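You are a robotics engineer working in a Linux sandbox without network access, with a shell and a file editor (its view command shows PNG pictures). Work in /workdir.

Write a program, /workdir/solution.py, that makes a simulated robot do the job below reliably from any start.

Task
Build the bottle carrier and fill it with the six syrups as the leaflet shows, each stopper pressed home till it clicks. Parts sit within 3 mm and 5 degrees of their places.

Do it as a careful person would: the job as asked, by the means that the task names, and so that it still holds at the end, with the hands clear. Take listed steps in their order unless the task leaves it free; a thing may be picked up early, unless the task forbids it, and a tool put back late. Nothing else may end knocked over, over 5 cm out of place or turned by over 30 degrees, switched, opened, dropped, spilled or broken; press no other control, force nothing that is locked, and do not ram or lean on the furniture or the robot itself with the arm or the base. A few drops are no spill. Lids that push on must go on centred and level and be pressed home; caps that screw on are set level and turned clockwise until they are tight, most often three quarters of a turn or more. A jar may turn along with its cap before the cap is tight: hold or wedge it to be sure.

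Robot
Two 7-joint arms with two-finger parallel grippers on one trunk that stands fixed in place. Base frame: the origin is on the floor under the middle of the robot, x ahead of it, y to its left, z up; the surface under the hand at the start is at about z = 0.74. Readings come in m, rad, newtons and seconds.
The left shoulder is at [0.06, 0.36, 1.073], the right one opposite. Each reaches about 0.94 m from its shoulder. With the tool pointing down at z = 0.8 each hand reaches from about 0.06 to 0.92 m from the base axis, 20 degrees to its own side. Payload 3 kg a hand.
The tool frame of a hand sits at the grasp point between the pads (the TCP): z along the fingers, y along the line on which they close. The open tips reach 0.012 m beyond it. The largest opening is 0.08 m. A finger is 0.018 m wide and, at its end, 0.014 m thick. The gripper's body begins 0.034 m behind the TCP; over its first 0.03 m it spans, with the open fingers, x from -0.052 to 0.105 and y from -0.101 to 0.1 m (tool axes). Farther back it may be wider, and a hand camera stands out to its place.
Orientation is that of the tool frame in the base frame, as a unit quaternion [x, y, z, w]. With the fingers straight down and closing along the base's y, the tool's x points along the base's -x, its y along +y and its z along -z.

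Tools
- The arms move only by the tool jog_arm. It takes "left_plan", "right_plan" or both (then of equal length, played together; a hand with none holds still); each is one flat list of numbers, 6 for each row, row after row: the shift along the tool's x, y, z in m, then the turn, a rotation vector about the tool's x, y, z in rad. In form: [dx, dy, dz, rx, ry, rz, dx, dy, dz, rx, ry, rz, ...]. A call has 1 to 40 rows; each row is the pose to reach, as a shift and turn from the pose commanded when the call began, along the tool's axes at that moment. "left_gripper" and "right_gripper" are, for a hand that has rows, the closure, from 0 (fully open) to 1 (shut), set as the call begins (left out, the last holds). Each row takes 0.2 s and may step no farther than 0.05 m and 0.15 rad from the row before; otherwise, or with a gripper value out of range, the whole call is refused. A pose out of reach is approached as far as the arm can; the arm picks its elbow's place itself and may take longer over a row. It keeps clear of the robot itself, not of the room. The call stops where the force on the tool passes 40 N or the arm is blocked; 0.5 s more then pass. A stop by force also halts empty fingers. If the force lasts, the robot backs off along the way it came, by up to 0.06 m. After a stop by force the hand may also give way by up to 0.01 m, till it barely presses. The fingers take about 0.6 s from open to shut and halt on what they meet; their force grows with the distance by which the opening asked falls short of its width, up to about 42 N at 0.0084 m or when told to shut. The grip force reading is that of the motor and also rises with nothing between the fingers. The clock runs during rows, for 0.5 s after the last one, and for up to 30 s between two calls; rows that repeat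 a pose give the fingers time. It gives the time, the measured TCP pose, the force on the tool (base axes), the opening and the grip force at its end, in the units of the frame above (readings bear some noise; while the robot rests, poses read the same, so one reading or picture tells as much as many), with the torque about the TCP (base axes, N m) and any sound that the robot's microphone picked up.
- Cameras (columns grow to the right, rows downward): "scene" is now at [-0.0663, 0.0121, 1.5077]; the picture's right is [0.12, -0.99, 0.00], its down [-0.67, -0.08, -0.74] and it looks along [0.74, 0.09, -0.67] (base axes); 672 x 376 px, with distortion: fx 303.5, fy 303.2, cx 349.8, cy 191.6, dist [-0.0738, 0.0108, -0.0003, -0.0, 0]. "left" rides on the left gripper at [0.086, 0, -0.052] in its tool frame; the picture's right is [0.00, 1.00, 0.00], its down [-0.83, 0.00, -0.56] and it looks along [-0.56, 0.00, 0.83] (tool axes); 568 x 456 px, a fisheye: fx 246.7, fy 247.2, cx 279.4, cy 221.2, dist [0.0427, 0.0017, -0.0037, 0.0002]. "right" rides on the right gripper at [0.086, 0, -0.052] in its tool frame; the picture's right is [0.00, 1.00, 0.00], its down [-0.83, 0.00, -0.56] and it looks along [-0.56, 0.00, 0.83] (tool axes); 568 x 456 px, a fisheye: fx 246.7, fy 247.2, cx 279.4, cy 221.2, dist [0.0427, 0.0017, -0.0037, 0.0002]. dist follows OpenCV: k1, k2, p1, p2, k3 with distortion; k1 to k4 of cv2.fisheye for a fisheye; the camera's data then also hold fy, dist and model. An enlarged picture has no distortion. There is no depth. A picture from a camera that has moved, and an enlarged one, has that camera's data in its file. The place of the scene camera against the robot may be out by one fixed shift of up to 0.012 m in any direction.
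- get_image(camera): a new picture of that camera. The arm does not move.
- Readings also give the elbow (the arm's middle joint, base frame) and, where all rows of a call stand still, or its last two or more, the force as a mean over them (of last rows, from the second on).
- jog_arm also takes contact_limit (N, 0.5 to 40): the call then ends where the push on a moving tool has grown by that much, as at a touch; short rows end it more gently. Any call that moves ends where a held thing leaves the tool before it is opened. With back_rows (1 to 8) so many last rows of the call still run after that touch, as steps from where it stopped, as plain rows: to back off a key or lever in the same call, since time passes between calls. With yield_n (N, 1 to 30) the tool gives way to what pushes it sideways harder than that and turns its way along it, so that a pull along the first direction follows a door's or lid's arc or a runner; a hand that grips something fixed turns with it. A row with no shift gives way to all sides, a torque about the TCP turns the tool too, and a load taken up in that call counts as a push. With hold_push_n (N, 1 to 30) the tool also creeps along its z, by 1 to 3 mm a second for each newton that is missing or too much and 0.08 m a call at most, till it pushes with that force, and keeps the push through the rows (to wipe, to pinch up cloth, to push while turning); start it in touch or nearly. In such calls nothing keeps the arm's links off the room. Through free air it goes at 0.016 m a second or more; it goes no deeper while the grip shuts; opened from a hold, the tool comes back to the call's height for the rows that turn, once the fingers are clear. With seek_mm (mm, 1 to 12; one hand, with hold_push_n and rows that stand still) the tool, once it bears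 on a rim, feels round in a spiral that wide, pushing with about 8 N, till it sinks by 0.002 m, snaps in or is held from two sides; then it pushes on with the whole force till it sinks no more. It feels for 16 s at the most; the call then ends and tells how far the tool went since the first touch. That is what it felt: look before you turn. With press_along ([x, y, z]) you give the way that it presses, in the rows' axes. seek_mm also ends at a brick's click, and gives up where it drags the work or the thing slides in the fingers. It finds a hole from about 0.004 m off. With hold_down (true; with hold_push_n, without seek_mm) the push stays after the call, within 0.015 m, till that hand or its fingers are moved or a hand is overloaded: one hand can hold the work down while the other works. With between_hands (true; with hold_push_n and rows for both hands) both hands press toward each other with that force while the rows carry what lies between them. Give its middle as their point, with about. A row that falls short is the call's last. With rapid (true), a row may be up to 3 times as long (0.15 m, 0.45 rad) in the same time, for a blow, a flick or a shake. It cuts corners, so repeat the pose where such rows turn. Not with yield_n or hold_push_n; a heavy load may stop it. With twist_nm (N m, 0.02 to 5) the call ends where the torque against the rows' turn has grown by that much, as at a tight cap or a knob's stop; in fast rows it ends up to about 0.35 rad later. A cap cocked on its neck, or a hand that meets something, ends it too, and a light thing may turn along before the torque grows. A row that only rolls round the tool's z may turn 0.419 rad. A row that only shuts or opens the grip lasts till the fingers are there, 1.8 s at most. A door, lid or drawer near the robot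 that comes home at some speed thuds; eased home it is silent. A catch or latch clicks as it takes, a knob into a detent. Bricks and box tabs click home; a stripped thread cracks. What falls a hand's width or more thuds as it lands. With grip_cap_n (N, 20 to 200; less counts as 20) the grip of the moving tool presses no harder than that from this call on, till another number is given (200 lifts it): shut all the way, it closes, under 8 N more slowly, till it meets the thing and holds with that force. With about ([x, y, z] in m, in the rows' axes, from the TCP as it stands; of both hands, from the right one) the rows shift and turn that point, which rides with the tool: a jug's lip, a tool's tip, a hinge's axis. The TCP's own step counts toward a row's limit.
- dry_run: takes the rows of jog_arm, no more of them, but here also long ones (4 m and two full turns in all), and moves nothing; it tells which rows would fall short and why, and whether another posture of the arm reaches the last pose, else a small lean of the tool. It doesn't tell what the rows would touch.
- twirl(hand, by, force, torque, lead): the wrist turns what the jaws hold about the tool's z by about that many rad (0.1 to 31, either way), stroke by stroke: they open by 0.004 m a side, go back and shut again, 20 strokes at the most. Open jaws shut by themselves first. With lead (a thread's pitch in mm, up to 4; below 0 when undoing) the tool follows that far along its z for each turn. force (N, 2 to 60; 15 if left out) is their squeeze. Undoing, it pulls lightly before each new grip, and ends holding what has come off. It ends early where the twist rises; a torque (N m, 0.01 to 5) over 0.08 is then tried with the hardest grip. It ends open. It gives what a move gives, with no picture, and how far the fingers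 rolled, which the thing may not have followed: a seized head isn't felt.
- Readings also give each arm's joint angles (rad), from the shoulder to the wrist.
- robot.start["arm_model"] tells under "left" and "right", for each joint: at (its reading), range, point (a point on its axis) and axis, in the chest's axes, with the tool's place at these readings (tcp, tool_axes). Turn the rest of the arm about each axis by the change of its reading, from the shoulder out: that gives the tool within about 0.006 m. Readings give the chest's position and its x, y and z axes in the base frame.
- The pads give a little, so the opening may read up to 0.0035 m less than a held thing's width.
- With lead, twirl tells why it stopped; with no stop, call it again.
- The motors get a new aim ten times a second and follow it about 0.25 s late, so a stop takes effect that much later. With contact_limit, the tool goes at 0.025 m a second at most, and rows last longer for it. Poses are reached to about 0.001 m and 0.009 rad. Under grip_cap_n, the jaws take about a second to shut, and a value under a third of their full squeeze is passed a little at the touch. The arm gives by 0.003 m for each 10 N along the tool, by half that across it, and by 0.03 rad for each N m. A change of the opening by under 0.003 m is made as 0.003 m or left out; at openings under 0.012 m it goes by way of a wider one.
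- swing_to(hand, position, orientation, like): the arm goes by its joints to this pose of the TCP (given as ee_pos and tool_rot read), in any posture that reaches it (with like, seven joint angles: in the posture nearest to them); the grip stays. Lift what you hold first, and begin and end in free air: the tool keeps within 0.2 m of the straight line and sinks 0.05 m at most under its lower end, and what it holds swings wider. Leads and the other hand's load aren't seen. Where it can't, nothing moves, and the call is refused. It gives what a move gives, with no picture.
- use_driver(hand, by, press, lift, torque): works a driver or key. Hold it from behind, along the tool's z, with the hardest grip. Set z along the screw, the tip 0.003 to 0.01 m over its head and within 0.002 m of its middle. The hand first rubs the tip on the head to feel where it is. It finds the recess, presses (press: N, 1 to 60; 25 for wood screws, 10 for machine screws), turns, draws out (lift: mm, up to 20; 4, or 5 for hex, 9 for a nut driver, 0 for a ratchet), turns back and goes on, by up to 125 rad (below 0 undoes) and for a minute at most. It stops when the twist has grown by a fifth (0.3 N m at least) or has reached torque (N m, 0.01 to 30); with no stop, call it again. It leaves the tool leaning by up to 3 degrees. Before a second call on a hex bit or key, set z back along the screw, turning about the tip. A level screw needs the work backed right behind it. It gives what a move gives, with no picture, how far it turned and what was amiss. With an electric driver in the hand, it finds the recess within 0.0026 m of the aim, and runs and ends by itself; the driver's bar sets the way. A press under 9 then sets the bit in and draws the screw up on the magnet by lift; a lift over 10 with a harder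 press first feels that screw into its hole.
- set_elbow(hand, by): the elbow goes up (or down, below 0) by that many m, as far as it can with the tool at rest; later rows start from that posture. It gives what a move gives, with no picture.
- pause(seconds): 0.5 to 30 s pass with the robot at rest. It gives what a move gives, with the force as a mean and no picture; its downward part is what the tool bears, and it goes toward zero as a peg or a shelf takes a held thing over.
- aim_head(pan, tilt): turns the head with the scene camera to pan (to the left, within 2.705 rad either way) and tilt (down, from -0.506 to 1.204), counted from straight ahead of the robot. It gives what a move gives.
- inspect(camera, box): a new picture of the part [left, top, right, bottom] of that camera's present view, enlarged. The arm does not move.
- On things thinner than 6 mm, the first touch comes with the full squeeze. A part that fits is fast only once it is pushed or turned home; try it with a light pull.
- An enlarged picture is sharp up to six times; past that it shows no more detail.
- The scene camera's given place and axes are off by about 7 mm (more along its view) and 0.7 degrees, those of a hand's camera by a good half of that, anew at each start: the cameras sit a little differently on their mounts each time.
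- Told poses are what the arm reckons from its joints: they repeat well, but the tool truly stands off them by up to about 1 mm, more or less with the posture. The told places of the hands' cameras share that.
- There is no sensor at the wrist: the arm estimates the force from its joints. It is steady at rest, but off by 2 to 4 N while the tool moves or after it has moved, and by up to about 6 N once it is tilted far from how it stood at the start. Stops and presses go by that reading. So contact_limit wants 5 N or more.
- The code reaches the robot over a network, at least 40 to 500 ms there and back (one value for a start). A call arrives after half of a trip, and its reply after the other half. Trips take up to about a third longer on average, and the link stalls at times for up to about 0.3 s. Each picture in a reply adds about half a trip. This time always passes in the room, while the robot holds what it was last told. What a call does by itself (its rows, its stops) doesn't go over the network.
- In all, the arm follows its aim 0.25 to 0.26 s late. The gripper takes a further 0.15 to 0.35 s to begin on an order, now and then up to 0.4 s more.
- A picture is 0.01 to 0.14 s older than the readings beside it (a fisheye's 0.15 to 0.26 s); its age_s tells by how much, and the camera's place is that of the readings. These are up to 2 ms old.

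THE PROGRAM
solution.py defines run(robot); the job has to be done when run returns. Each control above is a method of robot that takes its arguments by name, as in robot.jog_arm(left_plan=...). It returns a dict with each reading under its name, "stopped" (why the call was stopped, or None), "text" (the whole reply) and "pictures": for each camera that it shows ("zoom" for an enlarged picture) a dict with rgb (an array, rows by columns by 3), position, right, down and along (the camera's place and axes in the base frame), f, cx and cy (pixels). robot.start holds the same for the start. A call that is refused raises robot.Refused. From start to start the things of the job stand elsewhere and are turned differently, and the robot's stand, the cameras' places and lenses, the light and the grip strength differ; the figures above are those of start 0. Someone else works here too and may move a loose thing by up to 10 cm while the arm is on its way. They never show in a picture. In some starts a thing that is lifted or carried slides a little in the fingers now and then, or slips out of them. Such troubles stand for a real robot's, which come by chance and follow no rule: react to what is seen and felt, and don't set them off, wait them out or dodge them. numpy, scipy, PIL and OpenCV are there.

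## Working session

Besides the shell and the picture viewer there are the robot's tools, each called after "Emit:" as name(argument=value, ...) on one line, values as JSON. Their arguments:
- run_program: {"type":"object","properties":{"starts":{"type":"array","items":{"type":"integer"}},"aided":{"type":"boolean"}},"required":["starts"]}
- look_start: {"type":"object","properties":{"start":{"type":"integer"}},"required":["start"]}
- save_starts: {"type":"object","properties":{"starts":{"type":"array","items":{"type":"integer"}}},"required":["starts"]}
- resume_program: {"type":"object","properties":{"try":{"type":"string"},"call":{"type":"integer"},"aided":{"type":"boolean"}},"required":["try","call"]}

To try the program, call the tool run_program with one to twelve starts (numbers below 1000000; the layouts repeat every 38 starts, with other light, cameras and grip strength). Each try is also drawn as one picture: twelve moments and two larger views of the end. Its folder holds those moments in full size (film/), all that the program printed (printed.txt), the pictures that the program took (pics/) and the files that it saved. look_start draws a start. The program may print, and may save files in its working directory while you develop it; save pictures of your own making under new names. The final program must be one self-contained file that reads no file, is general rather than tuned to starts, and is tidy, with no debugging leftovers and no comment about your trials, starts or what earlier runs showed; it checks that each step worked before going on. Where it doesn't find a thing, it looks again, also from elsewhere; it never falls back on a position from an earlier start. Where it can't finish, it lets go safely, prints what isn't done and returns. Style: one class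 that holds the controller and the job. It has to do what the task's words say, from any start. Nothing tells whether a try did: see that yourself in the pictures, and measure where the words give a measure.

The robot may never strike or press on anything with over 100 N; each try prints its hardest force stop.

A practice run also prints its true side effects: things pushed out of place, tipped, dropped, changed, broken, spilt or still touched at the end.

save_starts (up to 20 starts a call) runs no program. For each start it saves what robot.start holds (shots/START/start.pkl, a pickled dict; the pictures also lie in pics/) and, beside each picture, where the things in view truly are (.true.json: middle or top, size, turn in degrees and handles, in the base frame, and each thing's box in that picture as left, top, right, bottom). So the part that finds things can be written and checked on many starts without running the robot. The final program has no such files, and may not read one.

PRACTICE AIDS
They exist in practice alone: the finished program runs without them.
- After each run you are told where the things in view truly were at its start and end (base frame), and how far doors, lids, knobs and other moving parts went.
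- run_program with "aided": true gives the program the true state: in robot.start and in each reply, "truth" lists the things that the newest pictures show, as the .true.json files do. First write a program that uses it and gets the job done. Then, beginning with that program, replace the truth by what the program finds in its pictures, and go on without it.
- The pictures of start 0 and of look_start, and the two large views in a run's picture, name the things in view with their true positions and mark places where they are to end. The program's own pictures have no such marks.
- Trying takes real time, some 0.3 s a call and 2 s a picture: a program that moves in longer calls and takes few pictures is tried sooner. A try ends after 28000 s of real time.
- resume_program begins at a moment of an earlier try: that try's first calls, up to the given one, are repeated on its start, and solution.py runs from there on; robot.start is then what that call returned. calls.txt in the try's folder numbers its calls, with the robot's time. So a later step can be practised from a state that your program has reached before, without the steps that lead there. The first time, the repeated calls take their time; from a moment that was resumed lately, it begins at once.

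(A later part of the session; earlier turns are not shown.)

```bash
cd /workdir && ls -la . src dev runs && wc -l src/* && cat src/a_geometry.py src/b_shapes.py
```

```text
.:
total 116
drwxr-xr-x  9 agent agent  4096 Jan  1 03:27 .
drwxr-xr-x 22 root  root   4096 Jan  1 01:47 ..
drwxr-xr-x  2 agent agent  4096 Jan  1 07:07 __pycache__
-rwxr-xr-x  1 agent agent   167 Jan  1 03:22 build.sh
drwxr-xr-x  2 agent agent  4096 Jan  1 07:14 dev
drwxr-xr-x  2 agent agent  4096 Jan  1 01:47 pics
drwxr-xr-x 25 agent agent  4096 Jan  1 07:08 runs
drwxr-xr-x 22 agent agent  4096 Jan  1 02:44 shots
-rw-r--r--  1 agent agent 70857 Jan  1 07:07 solution.py
drwxr-xr-x  2 agent agent  4096 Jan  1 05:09 src
drwxr-xr-x  3 agent agent  4096 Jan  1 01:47 start0

dev:
total 196
drwxr-xr-x 2 agent agent  4096 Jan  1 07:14 .
drwxr-xr-x 9 agent agent  4096 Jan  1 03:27 ..
-rw-r--r-- 1 agent agent 14142 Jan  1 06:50 _res.py
-rw-r--r-- 1 agent agent  2772 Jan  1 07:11 arm.py
-rw-r--r-- 1 agent agent  4279 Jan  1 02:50 base.py
-rw-r--r-- 1 agent agent   597 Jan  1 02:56 cal1.pkl
-rw-r--r-- 1 agent agent  3622 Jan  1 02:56 cal1.py
-rw-r--r-- 1 agent agent   597 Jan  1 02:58 cal2.pkl
-rw-r--r-- 1 agent agent  5172 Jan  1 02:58 cal2.py
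-rw-r--r-- 1 agent agent  4485 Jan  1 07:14 dbg.py
-rw-r--r-- 1 agent agent  1394 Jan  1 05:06 det.py
-rw-r--r-- 1 agent agent  2238 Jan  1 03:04 e1.py
-rw-r--r-- 1 agent agent  1540 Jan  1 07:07 e2.py
-rw-r--r-- 1 agent agent  3615 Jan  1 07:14 fake.py
-rw-r--r-- 1 agent agent  2893 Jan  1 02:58 fit0.py
-rw-r--r-- 1 agent agent   705 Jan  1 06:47 fits.py
-rw-r--r-- 1 agent agent   581 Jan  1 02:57 grid.py
-rwxr-xr-x 1 agent agent   272 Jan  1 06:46 lg.sh
-rw-r--r-- 1 agent agent   286 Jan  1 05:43 lib.py
-rw-r--r-- 1 agent agent  1314 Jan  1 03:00 meas.py
-rw-r--r-- 1 agent agent   727 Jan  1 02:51 mont.py
-rw-r--r-- 1 agent agent  1696 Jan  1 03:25 ov1.py
-rw-r--r-- 1 agent agent  5414 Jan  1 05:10 parts0.pkl
-rw-r--r-- 1 agent agent  5414 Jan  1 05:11 parts10.pkl
-rw-r--r-- 1 agent agent  5414 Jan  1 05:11 parts15.pkl
-rw-r--r-- 1 agent agent  5414 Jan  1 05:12 parts19.pkl
-rw-r--r-- 1 agent agent  5414 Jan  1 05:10 parts2.pkl
-rw-r--r-- 1 agent agent  5414 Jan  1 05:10 parts3.pkl
-rw-r--r-- 1 agent agent  5414 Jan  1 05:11 parts6.pkl
-rw-r--r-- 1 agent agent  5414 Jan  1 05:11 parts8.pkl
-rw-r--r-- 1 agent agent  1372 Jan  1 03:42 plan.py
-rw-r--r-- 1 agent agent  1545 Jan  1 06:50 res.py
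-rw-r--r-- 1 agent agent   416 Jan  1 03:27 s1.py
-rw-r--r-- 1 agent agent  2462 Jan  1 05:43 show.py
-rw-r--r-- 1 agent agent   657 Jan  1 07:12 t.py

runs:
total 100
drwxr-xr-x 25 agent agent 4096 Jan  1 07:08 .
drwxr-xr-x  9 agent agent 4096 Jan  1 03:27 ..
drwxr-xr-x  4 agent agent 4096 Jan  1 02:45 002_start0
drwxr-xr-x  4 agent agent 4096 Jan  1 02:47 003_start0
drwxr-xr-x  4 agent agent 4096 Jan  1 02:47 003_start1
drwxr-xr-x  4 agent agent 4096 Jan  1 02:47 003_start2
drwxr-xr-x  4 agent agent 4096 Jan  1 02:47 003_start6
drwxr-xr-x  4 agent agent 4096 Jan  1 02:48 004_start1
drwxr-xr-x  4 agent agent 4096 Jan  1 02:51 005_start1
drwxr-xr-x  4 agent agent 4096 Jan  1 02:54 006_start1
drwxr-xr-x  4 agent agent 4096 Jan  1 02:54 006_start16
drwxr-xr-x  4 agent agent 4096 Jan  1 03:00 007_start1
drwxr-xr-x  4 agent agent 4096 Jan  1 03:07 008_start1
drwxr-xr-x  4 agent agent 4096 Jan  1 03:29 009_start0
drwxr-xr-x  4 agent agent 4096 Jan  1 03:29 009_start10
drwxr-xr-x  4 agent agent 4096 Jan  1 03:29 009_start15
drwxr-xr-x  4 agent agent 4096 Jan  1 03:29 009_start19
drwxr-xr-x  4 agent agent 4096 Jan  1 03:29 009_start2
drwxr-xr-x  4 agent agent 4096 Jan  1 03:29 009_start3
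drwxr-xr-x  4 agent agent 4096 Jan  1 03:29 009_start6
drwxr-xr-x  4 agent agent 4096 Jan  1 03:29 009_start8
drwxr-xr-x  4 agent agent 4096 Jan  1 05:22 010_start0
drwxr-xr-x  4 agent agent 4096 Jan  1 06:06 011_start0
drwxr-xr-x  4 agent agent 4096 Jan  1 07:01 012_start0
drwxr-xr-x  4 agent agent 4096 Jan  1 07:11 013_start0

src:
total 96
drwxr-xr-x 2 agent agent  4096 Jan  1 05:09 .
drwxr-xr-x 9 agent agent  4096 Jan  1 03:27 ..
-rw-r--r-- 1 agent agent  6887 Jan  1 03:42 a_geometry.py
-rw-r--r-- 1 agent agent  9688 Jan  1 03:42 b_shapes.py
-rw-r--r-- 1 agent agent  8310 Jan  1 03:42 c_vision.py
-rw-r--r-- 1 agent agent  8824 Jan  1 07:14 d_search.py
-rw-r--r-- 1 agent agent  5144 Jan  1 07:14 e_grasps.py
-rw-r--r-- 1 agent agent 11123 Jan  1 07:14 f_robot.py
-rw-r--r-- 1 agent agent 17020 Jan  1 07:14 g_handling.py
-rw-r--r-- 1 agent agent  3190 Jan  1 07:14 h_job.py
  188 src/a_geometry.py
  184 src/b_shapes.py
  148 src/c_vision.py
  174 src/d_search.py
  101 src/e_grasps.py
  209 src/f_robot.py
  303 src/g_handling.py
   71 src/h_job.py
 1378 total
"""Builds the bottle carrier as its leaflet shows and fills it with the six syrups.

Every part is found by matching its known outline to pictures of the hand cameras, which are
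first calibrated on the fingers. Poses are 4 x 4 matrices in the base frame. The frame of a part
has its origin at the end that goes in first, and its z points back along the way in.
"""
from functools import cache
from types import SimpleNamespace as Record

import cv2
import numpy as np
from scipy.spatial.transform import Rotation

MM = 0.001
PI = np.pi
TABLE = 0.74
OPENING = 0.08
X, Y, Z = np.eye(3)
HANDS = ("left", "right")
SIDE = {"left": 1, "right": -1}
OTHER = {"left": "right", "right": "left"}
inv, norm = np.linalg.inv, np.linalg.norm


# ---------------------------------------------------------------------------------- geometry

def pose(place=(0, 0, 0), rotvec=(0, 0, 0)):
    matrix = np.eye(4)
    matrix[:3, :3] = cv2.Rodrigues(np.array(rotvec, float))[0]
    matrix[:3, 3] = place
    return matrix


def shift(x=0.0, y=0.0, z=0.0):
    return pose((x, y, z))


def turn(axis, angle):
    return pose(rotvec=np.multiply(axis, angle))


def axes(place, z, x):
    """The pose at place whose z axis is z and whose x axis lies as near to x as it can."""
    z = unit(np.asarray(z, float))
    y = unit(np.cross(z, x))
    matrix = pose(place)
    matrix[:3, :3] = np.column_stack([np.cross(y, z), y, z])
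    return matrix


def unit(vectors):
    return vectors / np.maximum(norm(vectors, axis=-1, keepdims=True), 1e-12)


def apply(matrix, points):
    return np.asarray(points) @ matrix[:3, :3].T + matrix[:3, 3]


def rotvec_of(matrix):
    return Rotation.from_matrix(matrix[:3, :3]).as_rotvec()


def heading_of(matrix):
    return np.arctan2(matrix[1, 0], matrix[0, 0])


def box_corners(low, high):
    return np.stack(np.meshgrid(*zip(low, high)), -1).reshape(-1, 3)


def raised(matrix, height):
    """The same pose, lifted to at least that height."""
    return shift(z=max(0.0, height - matrix[2, 3])) @ matrix


def tool_pose(coords):
    """Tool pose from place, lean (a level rotation vector) and twist about the upright."""
    return pose(coords[:3], (*coords[3:5], 0)) @ turn(Z, coords[5]) @ turn(Y, PI)


def tool_coords(hand, tool):
    """Inverse of tool_pose. The twist is unwrapped so as to lie in the range of the wrist."""
    lean = unit(np.cross(-Z, tool[:3, 2])) * np.arccos(np.clip(-tool[2, 2], -1, 1))
    twist = heading_of(pose(rotvec=-lean) @ tool @ turn(Y, PI))
    middle = middle_twist(hand, tool)
    return np.r_[tool[:3, 3], lean[:2], middle + (twist - middle + PI) % (2 * PI) - PI]


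def path_between(hand, start, end, step, turn_step=0.11):
    """Tool poses in equal steps after start up to end, with the wrist kept inside its range."""
    first, last = tool_coords(hand, start), tool_coords(hand, end)
    if norm(rotvec_of(inv(start) @ end)) < 0.5:
        last[5] = first[5] + (last[5] - first[5] + PI) % (2 * PI) - PI
    change = last - first
    count = np.ceil(max(norm(change[:3]) / step, (norm(change[3:5]) + abs(change[5])) / turn_step, 1))
    return [tool_pose(first + change * (i + 1) / count) for i in range(int(count))]


def wrist_offset(hand, tool):
    return apply(tool, (0, 0, -0.207)) - (0.06, 0.36 * SIDE[hand], 1.073)


def middle_twist(hand, tool):
    offset = wrist_offset(hand, tool)
    return np.arctan2(offset[1], offset[0]) - SIDE[hand] * PI / 4


def stretch(hand, tool):
    """Distance from shoulder to wrist at this pose; the straight arm measures 0.719 m."""
    offset = wrist_offset(hand, tool)
    along = offset @ tool[:3, 2]
    return np.hypot(np.sqrt(offset @ offset - along ** 2) - 0.088, along)


# ------------------------------------------------------------------------------------ solids
# A set of solids is a pair of arrays: the inverse of each one's pose, and its three half sizes
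# with a flag that makes a cylinder about z of the box.

def block(xs, ys, zs):
    low, high = np.sort([xs, ys, zs], axis=1).T * MM
    return pose(-(low + high) / 2)[None], np.r_[(high - low) / 2, 0][None]


def cylinder(radius, zs):
    frames, sizes = block((-radius, radius), (-radius, radius), zs)
    return frames, sizes + (0, 0, 0, 1)


def union(*solids):
    return tuple(np.concatenate(arrays) for arrays in zip(*solids))


def placed(solids, matrix):
    return solids[0] @ inv(matrix), solids[1]


def local_points(solids, points):
    return points @ solids[0][:, :3, :3].transpose(0, 2, 1) + solids[0][:, None, :3, 3]


def distance_to(solids, points):
    """Signed distance of each point from the nearest solid."""
    local, sizes = local_points(solids, points), solids[1][:, None]
    outside = np.abs(local) - sizes[..., :3]
    radial = norm(local[..., :2], axis=2) - sizes[..., 0]
    is_round = sizes[..., 3] > 0
    outside[..., 0] = np.where(is_round, radial, outside[..., 0])
    outside[..., 1] = np.where(is_round, -1.0, outside[..., 1])
    return (norm(np.maximum(outside, 0), axis=2) + np.minimum(outside.max(2), 0)).min(0)


def clearance(solids, points, horizon=0.05):
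    """Least distance between the points and the solids, counted up to the horizon."""
    middles = inv(solids[0])[:, :3, 3]
    reach = (np.abs(solids[0][:, :3, :3]) * solids[1][:, :3, None]).sum(1) + horizon
    near = ((middles - reach < points.max(0)) & (middles + reach > points.min(0))).all(1)
    return min(horizon, distance_to([array[near] for array in solids], points).min()) if near.any() else horizon


def hidden_by(solids, points, eye):
    """Which points have a solid between them and the eye."""
    start = local_points(solids, points)
    ray = local_points(solids, eye[None]) - start
    ray[np.abs(ray) < 1e-9] = 1e-9
    half = solids[1][:, None, :3] - 0.4 * MM
    near, far = (-np.sign(ray) * half - start) / ray, (np.sign(ray) * half - start) / ray
    square = (ray[..., :2] ** 2).sum(2)
    closest = -(start[..., :2] * ray[..., :2]).sum(2) / square
    inside = closest ** 2 - ((start[..., :2] ** 2).sum(2) - half[..., 0] ** 2) / square
    chord = np.sign(inside) * np.sqrt(np.abs(inside))
    is_round = solids[1][:, None, 3] > 0
    near = np.maximum(near[..., 2], np.where(is_round, closest - chord, near[..., :2].max(2)))
    far = np.minimum(far[..., 2], np.where(is_round, closest + chord, far[..., :2].min(2)))
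    return ((far > np.maximum(near, 0)) & (near < 1)).any(0)


def surface_points(solids, spacing=15 * MM):
    points = []
    for frame, size in zip(*solids):
        steps = [np.linspace(-1, 1, int(np.ceil(2 * half / spacing)) + 1) for half in size[:3]]
        grid = np.stack(np.meshgrid(*steps), -1).reshape(-1, 3)
        grid = grid[np.abs(grid).max(1) == 1]
        if size[3]:
            grid[:, :2] = unit(grid[:, :2]) * np.abs(grid[:, :2]).max(1, keepdims=True)
        points.append(apply(inv(frame), grid * size[:3]))
    return np.vstack(points)


# ------------------------------------------------------------------------------------ shapes
# Edges are arrays of samples, each with a point, a tangent and the normals of its two faces.
# Sizes are given in mm.

def line(start, end, first, second, spacing=4.0):
    start, end = np.array(start, float), np.array(end, float)
    count = max(1, round(norm(end - start) / spacing))
    points = start + np.outer((np.arange(count) + 0.5) / count, end - start)
    return np.array([[p * MM, unit(end - start), first, second] for p in points], float)


def circle(radius, z, first, second, count=32):
    """A round edge about the z axis; first and second are normals as (outward, along z)."""
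    angles = (np.arange(count) + 0.5) * 2 * PI / count
    out = np.column_stack([np.cos(angles), np.sin(angles), 0 * angles])
    return np.stack([(out * radius + Z * z) * MM, np.cross(Z, out),
                     out * first[0] + Z * first[1], out * second[0] + Z * second[1]], 1)


def moved(edges, matrix):
    result = edges @ matrix[:3, :3].T
    result[:, 0] += matrix[:3, 3]
    return result


def prism(section, ys, ends=True, spacing=4.0):
    """Edges of a section, given anticlockwise in x and z, that is drawn out along y."""
    corners = np.array([(x, 0, z) for x, z in section], float)
    following = np.roll(corners, -1, 0)
    normals = unit(np.cross(Y, following - corners))
    edges = []
    for i, (corner, after, normal) in enumerate(zip(corners, following, normals)):
        if normals[i - 1] @ (after - corner) < 0:
            edges.append(line(corner + Y * ys[0], corner + Y * ys[1], normals[i - 1], normal,
                              min(spacing, (ys[1] - ys[0]) / 3)))
        for y, face in zip(ys, (-Y, Y)) if ends else ():
            edges.append(line(corner + Y * y, after + Y * y, face, normal, spacing))
    return np.vstack(edges)


def rims(profile):
    """The convex round edges of a solid whose profile is a list of (radius, z)."""
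    steps = unit(np.diff(profile, axis=0))
    normals = steps[:, ::-1] * (1, -1)
    return np.vstack([circle(*profile[i], normals[i - 1], normals[i])
                      for i in range(1, len(steps)) if normals[i - 1] @ steps[i] < 0])


def limbs(profile, eye):
    """The edges at which the sides of a round solid turn away from the eye."""
    edges, eye = [np.empty((0, 4, 3))], eye / MM
    toward, distance = np.arctan2(eye[1], eye[0]), np.hypot(eye[0], eye[1])
    for (r0, z0), (r1, z1) in zip(profile, profile[1:]):
        if z1 - z0 < 2:
            continue
        cosine = (r0 + (r1 - r0) / (z1 - z0) * (eye[2] - z0)) / max(distance, 1e-9)
        for sign in (-1, 1) if abs(cosine) < 1 else ():
            angle = toward + sign * np.arccos(cosine)
            out = np.array([np.cos(angle), np.sin(angle), 0])
            start, end = out * r0 + Z * z0, out * r1 + Z * z1
            sight = unit(eye - start)
            edges.append(line(start, end, sight, -sight, np.clip((z1 - z0) / 12, 1.2, 5)))
    return np.vstack(edges)


def shape(solids, edges=None, profile=None, creases=True):
    edges = rims(profile) if edges is None else edges
    low, high = np.sort(edges[:, 0], axis=0)[[0, -1]]
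    frame, size = max(zip(*solids), key=lambda solid: solid[1][:3].prod())
    core = np.random.default_rng(0).uniform(-1, 1, (40, 3)) * np.where(size[:3] > 0.03, 0.93, 0.55) * size[:3]
    return Record(solids=solids, edges=edges, profile=profile, creases=creases, corners=box_corners(low, high),
                  middle=(low + high) / 2, points=surface_points(solids, 12 * MM), core=apply(inv(frame), core))


def crate_shape():
    def wall(x0, x1, bevel):
        return [(x0, 0), (x1, 0), (x1, 60 - bevel), (x1 - bevel, 60), (x0 + bevel, 60), (x0, 60 - bevel)]

    def above(edges, height):
        return edges[edges[:, 0, 2] > height * MM]

    side = moved(prism(wall(61, 69, 1.2), (-116, 116), False), turn(Z, PI / 2))
    half = np.vstack([
        side[(side[:, 0, 2] > 0.05) | (side[:, 0, 1] > 0.065)],
        above(prism(wall(93.4, 97.4, 1.2), (-59, 59), False), 50),
        above(moved(prism(wall(25.4, 60, 1.2), (-109, -99), False, 2), turn(Z, PI / 2)), 50),
        above(moved(prism(wall(-60, -25.4, 1.2), (-109, -99), False, 2), turn(Z, PI / 2)), 50),
        line((110.2, -24, 60), (110.2, 24, 60), -X, Z, 3),
        line((118, -60, 60), (118, 60, 60), X, Z, 3), line((118, -67, 0), (118, 67, 0), X, -Z),
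        line((118, 69, 2), (118, 69, 57), X, Y), line((118, -69, 2), (118, -69, 57), X, -Y),
        moved(circle(4.5, 118, (0, 1), (0, -1), 20), pose(Z * 0.038, Y * PI / 2))])
    solids = union(block((-118, 118), (61, 69), (0, 59)), block((93.4, 97.4), (-61, 61), (0, 59)),
                   block((110.2, 118), (-61, 61), (0, 60)), block((97, 111), (25.4, 61), (0, 59)),
                   block((97, 111), (-25.4, -61), (0, 59)))
    return shape(union(solids, placed(solids, turn(Z, PI)), block((-118, 118), (-69, 69), (0, 8))),
                 np.vstack([half, moved(half, turn(Z, PI))]), creases=False)


def divider_shape(half, top_slots, bottom_slots):
    bottom = [(x + dx, z) for x in bottom_slots for dx, z in
              ((-5.4, 0), (-3.4, 2), (-3.4, 36), (3.4, 36), (3.4, 2), (5.4, 0))]
    top = [(x + dx, z) for x in top_slots for dx, z in
           ((5.4, 72), (3.4, 70), (3.4, 36), (-3.4, 36), (-3.4, 70), (-5.4, 72))]
    section = [(-half, 0), *bottom, (half, 0), (half, 58), (half - 4, 68), (half - 14, 72), *top,
               (14 - half, 72), (4 - half, 68), (-half, 58)]
    solids = union(block((-half, half), (-3, 3), (0, 58)), block((10 - half, half - 10), (-3, 3), (0, 70.5)))
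    return shape(solids, prism(section, (-3, 3)))


def post_shape():
    edges = [prism([(-6, 0), (6, 0), (6, 240), (-6, 240)], (-25, 25), spacing=5.0)]
    for radius, height, count in ((4.7, 30, 20), (8.7, 218, 32)):
        for sign in (-1, 1):
            hole = circle(radius, 6, (0, 1), (-1, 0), count)
            edges.append(moved(hole, shift(z=height * MM) @ turn(Y, sign * PI / 2)))
    return shape(block((-6, 6), (-25, 25), (0, 240)), np.vstack(edges))


def bottle_shape():
    profile = [(0, 0), (24, 0), (27, 4), (27, 98), (23, 114), (13, 129), (13, 165), (0, 165)]
    edges = np.vstack([circle(13, 165, (0, 1), (1, 0), 48), circle(10.3, 165, (0, 1), (-1, 0), 32),
                       circle(27, 4, (1, 0), (0.8, -0.6))])
    return shape(union(cylinder(27, (0, 105)), cylinder(20, (105, 122)), cylinder(13, (122, 164))), edges, profile)


def tray_shape():
    outline = [(-170, 0), (170, 0), (170, 12), (-170, 12)]
    edges = np.vstack([prism(outline, (-125, 125), False, 8),
                       moved(prism([(x * 145 / 170, z) for x, z in outline], (-150, 150), False, 8), turn(Z, PI / 2))])
    rim = union(block((-170, 170), (141, 145), (0, 12)), block((166, 170), (-145, 145), (0, 12)))
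    solids = union(rim, placed(rim, turn(Z, PI)), block((-170, 170), (-145, 145), (0, 4)))
    return shape(solids, edges[edges[:, 0, 2] > 0], creases=True)


def finger_shape(gap):
    """The edges of both fingers that their camera sees, in the tool frame."""
    corners = np.array([
        (7.93, -0.21, 9.76), (7.98, 9.75, 9.91), (8.74, 9.4, -5.9), (8.71, -0.21, -5.82), (-8.73, 0, -5.85),
        (-8.81, 7.87, -6), (8.58, 8.22, -6.32), (9.91, 17.52, -22.47), (8.26, 14.4, 9.67), (8.13, 14.6, -6.19),
        (8.45, 15.74, -6.09), (9.96, 25.41, -22.76), (10.01, 25.39, -30.06), (-9.47, 8.46, -6.75),
        (-10.68, 16.17, -20.06)]) + Y * gap / 2 / MM
    pairs = ((0, 1), (1, 2), (2, 3), (4, 5), (1, 8), (8, 9), (10, 11), (11, 12), (6, 7), (13, 14))
    edges = np.vstack([line(0.88 * corners[a] + 0.12 * corners[b], 0.12 * corners[a] + 0.88 * corners[b], X, -X, 0.9)
                       for a, b in pairs])
    return shape(block((0, 0), (0, 0), (90, 90)), np.vstack([edges, edges * (1, -1, 1)]))


def finger_solids(gap):
    inner = gap / 2 / MM
    finger = union(block((-9, 9), (inner, inner + 14.6), (-6, 12)),
                   block((-10, 10), (inner + 8, inner + 21), (-15, -6)),
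                   block((-10.5, 10.5), (inner + 11, inner + 26), (-35, -15)))
    return union(finger, placed(finger, turn(Z, PI)))


def finger_points(gap):
    finger = ONE_FINGER + Y * gap / 2
    return np.vstack([finger, -finger * (1, 1, -1)])


ONE_FINGER = surface_points(tuple(array[:3] for array in finger_solids(0)), 6 * MM)
TABLE_TOP = block((400, 1400), (-1000, 1000), (600, TABLE / MM))
HAND_BODY = union(block((-21, 21), (-101, 101), (-105, -35)), block((-52, -21), (-22, 22), (-90, -45)))
CAMERA_BODY = union(placed(block((-15, 15), (-17, 17), (-12, 14)), pose((0.088, 0, -0.055), Y * -0.6)),
                    block((20, 80), (-8, 8), (-105, -60)))
WRIST = union(cylinder(48, (-160, -105)), cylinder(85, (-290, -160)))
HAND_POINTS = np.vstack([surface_points(union(HAND_BODY, CAMERA_BODY), 12 * MM), surface_points(WRIST, 25 * MM)])
CAMERA_MOUNT = axes((0.086, 0, -0.052), (-0.5622, 0, 0.8271), Y)

SHAPES = {
    "crate": crate_shape(),
    "tray": tray_shape(),
    "long divider": divider_shape(92.5, (32, -32), ()),
    "short divider": divider_shape(60.5, (), (0,)),
    "post": post_shape(),
    "rod": shape(cylinder(7.6, (0.5, 249.5)), profile=[(0, 0), (6, 0), (8, 2), (8, 248), (6, 250), (0, 250)]),
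    "bottle": bottle_shape(),
    "stopper": shape(union(cylinder(8.6, (1, 15)), cylinder(13.4, (15.5, 28.5))), profile=[
        (0, 0), (7.5, 0), (9, 2), (9, 15), (12.7, 15), (14, 16.3), (14, 27.7), (12.7, 29), (0, 29)]),
    "peg": shape(union(cylinder(3.6, (1, 20)), cylinder(8.4, (20.5, 47.5))), profile=[
        (0, 0), (2.5, 0), (4, 3), (4, 20), (7.5, 20), (9, 21.5), (9, 46.5), (7.5, 48), (0, 48)]),
}
```

```bash
cd /workdir && cat src/e_grasps.py src/f_robot.py
```

```text
# ------------------------------------------------------------------------------------ grasps
# A grasp is the tool's pose in the frame of the part. The fingers close along the part's y; they
# point along its x at a slope of 0 degrees, and along the way in at 90 degrees.

SLACK = 10 * MM
ROD_LEFT = 0.012
ELBOW_OUT = [-1.3, 0.7, 1.55, 1.85, -0.3, 1.1, -1.2]


def grasp(x, z, slope, width, cost=0.0, facing=1, y=0.0):
    angle = np.radians(slope)
    tool = axes(np.multiply((x, y, z), MM), (np.cos(angle), 0, -np.sin(angle)),
                facing * np.array([np.sin(angle), 0, np.cos(angle)]))
    return Record(pose=tool, width=width * MM, cost=cost, slope=angle)


def tip_depth(lean):
    """How far the lowest corner of a leaning finger lies under the TCP, in mm."""
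    return 12 * np.cos(np.radians(lean)) + 9 * abs(np.sin(np.radians(lean)))


def from_above(xs, tip, width, leans, y=0.0):
    """Grasps of a standing part that bring the finger tips down to the height tip."""
    return [grasp(x, tip + tip_depth(lean), 90 - lean, width, abs(lean) / 40 + abs(abs(x) - abs(xs[0])) / 50, facing, y)
            for x in xs for lean in leans for facing in ((1, -1) if lean < 15 else (1,))]


def from_beside(zs, tips, width, slopes, facings=(1,)):
    """Grasps of a lying part whose finger tips reach past its axis by tips, the first preferred."""
    return [grasp(tip - tip_depth(slope), z, slope, width,
                  abs(z - zs[0]) / 60 + abs(slope - slopes[0]) / 40 + (tips[0] - tip) / 12, facing)
            for z in zs for tip in tips for slope in slopes for facing in facings]


def fitting(grasps, spins, mouths=(), push=0, passes=(), seat=None):
    return Record(grasps=grasps, turns=[turn(Z, 2 * PI * i / spins) for i in range(spins)],
                  mouths=np.multiply(mouths, MM), push=push, passes=passes, seat=seat)


# For each kind: the grasps with which it can be fitted, its symmetry, how far from home it enters
# each opening on its way (mm), the push that it may take (N), the grasps with which it can be
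# handed over, and the cradle that it may lie in.
FITTINGS = {
    "crate": fitting(from_above((0,), 34, 8, (0, 12, 22), 65) + from_above((0,), 34, 8, (0, 12, 22), -65), 2),
    "long divider": fitting(from_above((0,), 46, 6, (12, 22)), 2, (52,), 10),
    "short divider": fitting(from_above((-26, 26), 47, 6, (12, 22)), 2, (72, 52, 36), 10),
    "bottle": fitting(from_above((0,), 134, 26, (0, 10, 18)), 16, (72, 52), 8),
    "stopper": fitting(from_above((0,), 15.5, 28, (0, 12, 20, 28)), 16, (15,), 28),
    "post": fitting(from_beside((205, 195), (10, 5.2), 50, (20, 14)), 2, (52,), 10,
                    from_beside((120, 140, 100, 160, 80, 60), (5.2,), 50, (0, -12, 12, -24), (1, -1))),
    "peg": fitting(from_beside((41,), (14, 8, 4.2), 18, (27, 23)), 24, (20, 12), 12,
                   from_beside((8,), (14, 8), 8, (0,), (1, -1)), block((5, 17), (-14, 14), (21, 47))),
    "rod": fitting(from_beside((238,), (14, 7), 16, (16,)), 24, (235, 27), 8, (),
                   union(block((0, 20), (-14, 14), (29, 41)), block((0, 20), (-14, 14), (209, 221)))),
}


def variants(kind, where):
    """The poses in which a part of this kind looks the same as at where."""
    if SHAPES[kind].profile is not None:
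        where = axes(where[:3, 3], where[:3, 2], X if abs(where[2, 2]) > 0.7 else -Z)
    ends = [where, where @ end_for_end(kind)][:1 + (kind == "rod")]
    return [end @ spin for end in ends for spin in FITTINGS[kind].turns]


def arm_cost(hand, tool):
    """Grows as the arm nears the end of its reach or of its wrist's range, and as the tool leans."""
    if stretch(hand, tool) > 0.697 or tool[2, 2] > 0.2:
        return np.inf
    twist = abs(tool_coords(hand, tool)[5] - middle_twist(hand, tool))
    return (np.inf if twist > 2.7 else (twist / 2.7) ** 4 / 2 + 1.5 * abs(tool[2, 1])
            + max(0.0, stretch(hand, tool) - 0.64) ** 2 / 0.05 ** 2)


def room_cost(tool, width, obstacles):
    """Grows as the open hand comes near an obstacle."""
    fingers = clearance(obstacles, apply(tool, finger_points(width + SLACK)), 0.004)
    if fingers < 0.3 * MM:
        return np.inf
    body = clearance(obstacles, apply(tool, HAND_POINTS), 0.015)
    return np.inf if body < 0.003 else 0.5 * (1 - fingers / 0.004) + (1 - body / 0.015)


def best_stance(hand, poses, held, obstacles, bound=np.inf):
    """Cost and part's pose of the best way to hold a part at one of poses, if under the bound."""
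    best = bound, None
    for cost, i in sorted((arm_cost(hand, where @ held.pose), i) for i, where in enumerate(poses)):
        if cost >= best[0]:
            break
        cost += room_cost(poses[i] @ held.pose, held.width, obstacles)
        best = (cost, poses[i]) if cost < best[0] else best
    return best if best[1] is not None else (np.inf, None)


def facing_pose(giver, given, taken, place):
    """Pose of an upright part between two facing hands, with the giver's TCP at place."""
    tilt = (taken.slope - given.slope) / 2
    where = axes((0, 0, 0), Z, -SIDE[giver] * Y) @ turn(Y, tilt)
    return pose(place - apply(where, given.pose[:3, 3])) @ where


# --------------------------------------------------------------------------------- the robot

def leaflet():
    """The places of all parts in the order of the leaflet, in the frame of the crate (x to the left)."""
    def slot(kind, hand, place, turned=(0, 0, 0), colour=None, on=None):
        return Record(kind=kind, hand=hand, place=pose(np.multiply(place, MM), turned),
                      colour=colour or KINDS[kind].colours[0], on=on, part=None)

    dividers = [slot("long divider", "right", (0, 0, 8))]
    dividers += [slot("short divider", "right", (x, 0, 8), Z * PI / 2) for x in (32, -32)]
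    bottles = [slot("bottle", "left", (x, y, 8), colour=syrup)
               for x, syrup in zip((-64.2, 0, 64.2), SYRUPS) for y in (-32, 32)]
    stoppers = [slot("stopper", "left", (0, 0, 150), on=bottle) for bottle in bottles]
    posts = [slot("post", hand, (103.8 * SIDE[hand], 0, 8)) for hand in HANDS]
    pegs = [slot("peg", hand, (98 * SIDE[hand], 0, 38), Y * SIDE[hand] * PI / 2) for hand in HANDS]
    return dividers + bottles + stoppers + posts + pegs + [slot("rod", "right", (125, 0, 226), -Y * PI / 2)]


class Mishap(Exception):
    """A step did not go as planned and may be tried again."""


class Builder:
    """Drives the robot through the job and keeps track of where every part is."""

    def __init__(self, robot):
        self.robot = robot
        self.readings = dict(robot.start)
        self.aims = {hand: self.tool(hand) for hand in HANDS}
        self.lenses = robot.start["pictures"]
        self.mounts = {hand: CAMERA_MOUNT for hand in HANDS}
        self.gains = {hand: np.ones(3) for hand in HANDS}
        self.loads = {hand: None for hand in HANDS}
        self.parts, self.crate, self.slots = [], None, leaflet()
        self.calibrated, self.doubts, self.clicks = set(), [], 0

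    # ---------------------------------------------------------------------------- moving

    def tool(self, hand):
        turned = Rotation.from_quat(self.readings[hand + "_tool_rot"])
        return pose(self.readings[hand + "_ee_pos"], turned.as_rotvec())

    def gap(self, hand):
        return self.readings[hand + "_finger_gap"]

    def force(self, hand):
        return np.array(self.readings[hand + "_force"])

    def rows(self, hand, path):
        steps = [inv(self.aims[hand]) @ tool for tool in path]
        return [float(value) for step in steps for value in (*step[:3, 3], *rotvec_of(step))]

    def jog(self, hand, path, gap=None, **options):
        """Plays a list of tool poses and returns why that was stopped, or None."""
        if gap is not None:
            options[hand + "_gripper"] = float(np.clip(1 - gap / OPENING, 0, 1))
        while path:
            turns = [norm(rotvec_of(inv(self.aims[hand]) @ tool)) for tool in path[:40]]
            count = next((i for i, angle in enumerate(turns) if angle > 2.6), len(turns))
            self.readings = self.robot.jog_arm(**{hand + "_plan": self.rows(hand, path[:count])}, **options)
            stopped, aim, tool = self.readings["stopped"], path[count - 1], self.tool(hand)
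            self.clicks += any(sound in str(self.readings.get("heard")) for sound in ("snap", "click"))
            error = inv(aim) @ tool
            astray = stopped or "seek_mm" in options or norm(error[:3, 3]) > 4 * MM or norm(rotvec_of(error)) > 0.03
            self.aims[hand] = tool if astray else aim @ pose(0.3 * error[:3, 3], 0.15 * rotvec_of(error))
            if self.loads[hand]:
                self.loads[hand].pose = tool @ inv(self.loads[hand].grasp)
            if stopped:
                return stopped
            path = path[count:]
            if astray and path:
                path = path_between(hand, tool, path[0], 0.04) + path[1:]
        return None

    def move(self, hand, *goals, step=0.04, rests=1, **options):
        """Goes through the goals in straight lines and rests at the last."""
        path = []
        for start, end in zip((self.aims[hand], *goals), goals):
            path += path_between(hand, start, end, step)
        return self.jog(hand, path + path[-1:] * rests, **options)

    def grip(self, hand, gap):
        self.jog(hand, [self.aims[hand]] * 5, gap=gap)

    def hand_solids(self, hand):
        return placed(union(finger_solids(self.gap(hand)), HAND_BODY), self.tool(hand))

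    def obstacles(self, *ignored):
        """The solids of the table and of all parts that are not in a hand."""
        skipped = [id(part) for part in (*ignored, *self.loads.values())]
        return union(TABLE_TOP, *(placed(SHAPES[part.kind].solids, part.pose)
                                  for part in self.parts if id(part) not in skipped))

    def travel(self, hand, goal, margin=0.02, gap=None, **options):
        """Goes to goal as low as it can while hand and load keep clear of everything."""
        start, load = self.aims[hand], self.loads[hand]
        obstacles = union(self.obstacles(), placed(TABLE_TOP, shift(z=0.02)))
        points = [HAND_POINTS[::2], finger_points(max(self.gap(hand), gap or 0))[::3]]
        points = np.vstack(points + ([apply(inv(load.grasp), SHAPES[load.kind].points)] if load else []))
        for height in np.arange(min(start[2, 3], goal[2, 3]), 1.25, 0.015):
            above = raised(start, height), raised(goal, height)
            sweep = [above[0]] + path_between(hand, *above, 0.025, 0.15)
            if all(clearance(obstacles, apply(tool, points)) > margin for tool in sweep):
                break
        corners = [corner for corner, end in zip(above, (start, goal)) if corner[2, 3] > end[2, 3]]
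        stopped = self.move(hand, *corners, goal, gap=gap, **options)
        if not stopped and norm(self.tool(hand)[:3, 3] - goal[:3, 3]) > 1.5 * MM:
            stopped = self.move(hand, goal)
        if stopped or norm(self.tool(hand)[:3, 3] - goal[:3, 3]) > 5 * MM:
            raise Mishap(f"the {hand} hand did not arrive: {stopped or 'out of reach'}")

    def park(self, hand):
        resting = tool_pose((0.45, 0.5 * SIDE[hand], 1.1, 0, 0, 0))
        if norm(self.tool(hand)[:3, 3] - resting[:3, 3]) > 0.02:
            self.travel(hand, resting, 0.04, rests=0)

    # --------------------------------------------------------------------------- looking

    def look(self, hand, points, margin=10):
        """A view of the given points through the camera of that hand."""
        camera = self.tool(hand) @ self.mounts[hand]
        box = fisheye_box(self.lenses[hand], camera, points, margin)
        picture = self.robot.inspect(camera=hand, box=box)["pictures"]["zoom"]
        return make_view(picture, camera, union(*map(self.hand_solids, HANDS)), self.gains[hand])

    def calibrate(self, hand):
        """Finds how the camera sits on the hand from where it sees the fingers."""
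        if hand in self.calibrated:
            return
        tool, gap = self.tool(hand), self.gap(hand)
        finger = box_corners((-0.013, gap / 2 - 0.005, -0.028), (0.013, gap / 2 + 0.025, 0.016))
        views = [self.look(hand, apply(tool, finger * (1, side, 1)), 6) for side in (1, -1)]
        for view in views:
            view.hands = TABLE_TOP
        seen, share = fit(finger_shape(gap), tool, views, [0.004] * 3 + [0.007] * 3, views[0].camera)
        if share > 0.8:
            self.mounts[hand] = inv(seen) @ views[0].camera
            self.calibrated.add(hand)

    def overviews(self, hand, again):
        """Views of this hand's half of the table from high above; again, from other places."""
        views, places = [], {"right": (0.04, -0.18, -0.4), "left": (0.15, 0.35, 0.55)}[hand]
        for y in np.array(places) + again * 0.07 * SIDE[hand]:
            self.travel(hand, tool_pose((0.67 - 0.07 * again, y, 1.1, 0, -0.28, PI)), 0.04, gap=OPENING)
            self.calibrate(hand)
            views.append(self.look(hand, box_corners((0.54, y - 0.26, TABLE), (0.98, y + 0.26, TABLE)), 0))
        gains = white_balance(views)
        self.gains[hand] = self.gains[hand] * gains
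        for view in views:
            view.image, view.least = view.image * gains.astype(np.float32), view.least * gains.mean()
        return views

    def survey(self):
        """Checks that the known parts are still there, and finds the others."""
        views = []
        for again in (0, 1):
            for hand in HANDS:
                self.park(OTHER[hand])
                views += self.overviews(hand, again)
            fitted = [id(slot.part) for slot in self.slots]
            for part in [part for part in self.parts if part.kind != "tray" and id(part) not in fitted]:
                if not self.sight(part, views_of(views, part.pose)):
                    self.parts = [other for other in self.parts if other is not part]
            self.parts += find_parts(views, self.parts, self.doubts)
            if len(self.parts) == sum(about.count for about in KINDS.values()):
                break
        crate = next((part for part in self.parts if part.kind == "crate"), None)
        if crate is None:
            raise Mishap("the crate is not to be seen")
        if self.crate is not None and self.crate is not crate:
            self.shift_crate(min(variants("crate", crate.pose), key=lambda where: norm(where - self.crate.pose)))
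            crate.pose = self.crate.pose
        self.crate = crate

    def shift_crate(self, where):
        motion = where @ inv(self.crate.pose)
        for part in [self.crate] + [slot.part for slot in self.slots if slot.part]:
            part.pose = motion @ part.pose

    def others(self, *parts):
        """The solids of all parts but these and the loads that may hide something."""
        skipped = [id(part) for part in (*parts, *self.loads.values())]
        return solids_of(part for part in self.parts if part.kind != "tray" and id(part) not in skipped)

    def look_at(self, hand, part):
        return self.look(hand, apply(part.pose, SHAPES[part.kind].corners), 14)

    def sight(self, part, views, play=3 * MM):
        """Measures a part anew that is not in a hand, and tells whether it is still there."""
        guess = pose((*part.pose[:2, 3], TABLE), Z * heading_of(part.pose)) if part is self.crate else part.pose
        seen = measure(part.kind, guess, views, self.others(part), play)
        if seen.share < 0.55 or (part is not self.crate and (seen.score < 0.3 or seen.colour != part.colour)):
            return False
        if part is self.crate:
            self.shift_crate(seen.pose)
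        part.pose = seen.pose
        return True

    def sight_load(self, hand, views, play=2 * MM):
        """Measures how the part lies in the fingers, where it can slide and swing about their axis."""
        part, tool = self.loads[hand], self.tool(hand)
        spread = (play, 0.3 * MM, play, 0.006, 15 * play, 0.006)
        where, share = fit(SHAPES[part.kind], tool @ inv(part.grasp), views, spread, tool, self.others(part))
        if share > 0.4:
            part.pose, part.grasp = where, inv(where) @ tool
        for view in views:
            view.hands = union(view.hands, *solids_of([part]))
        return share > 0.4
```

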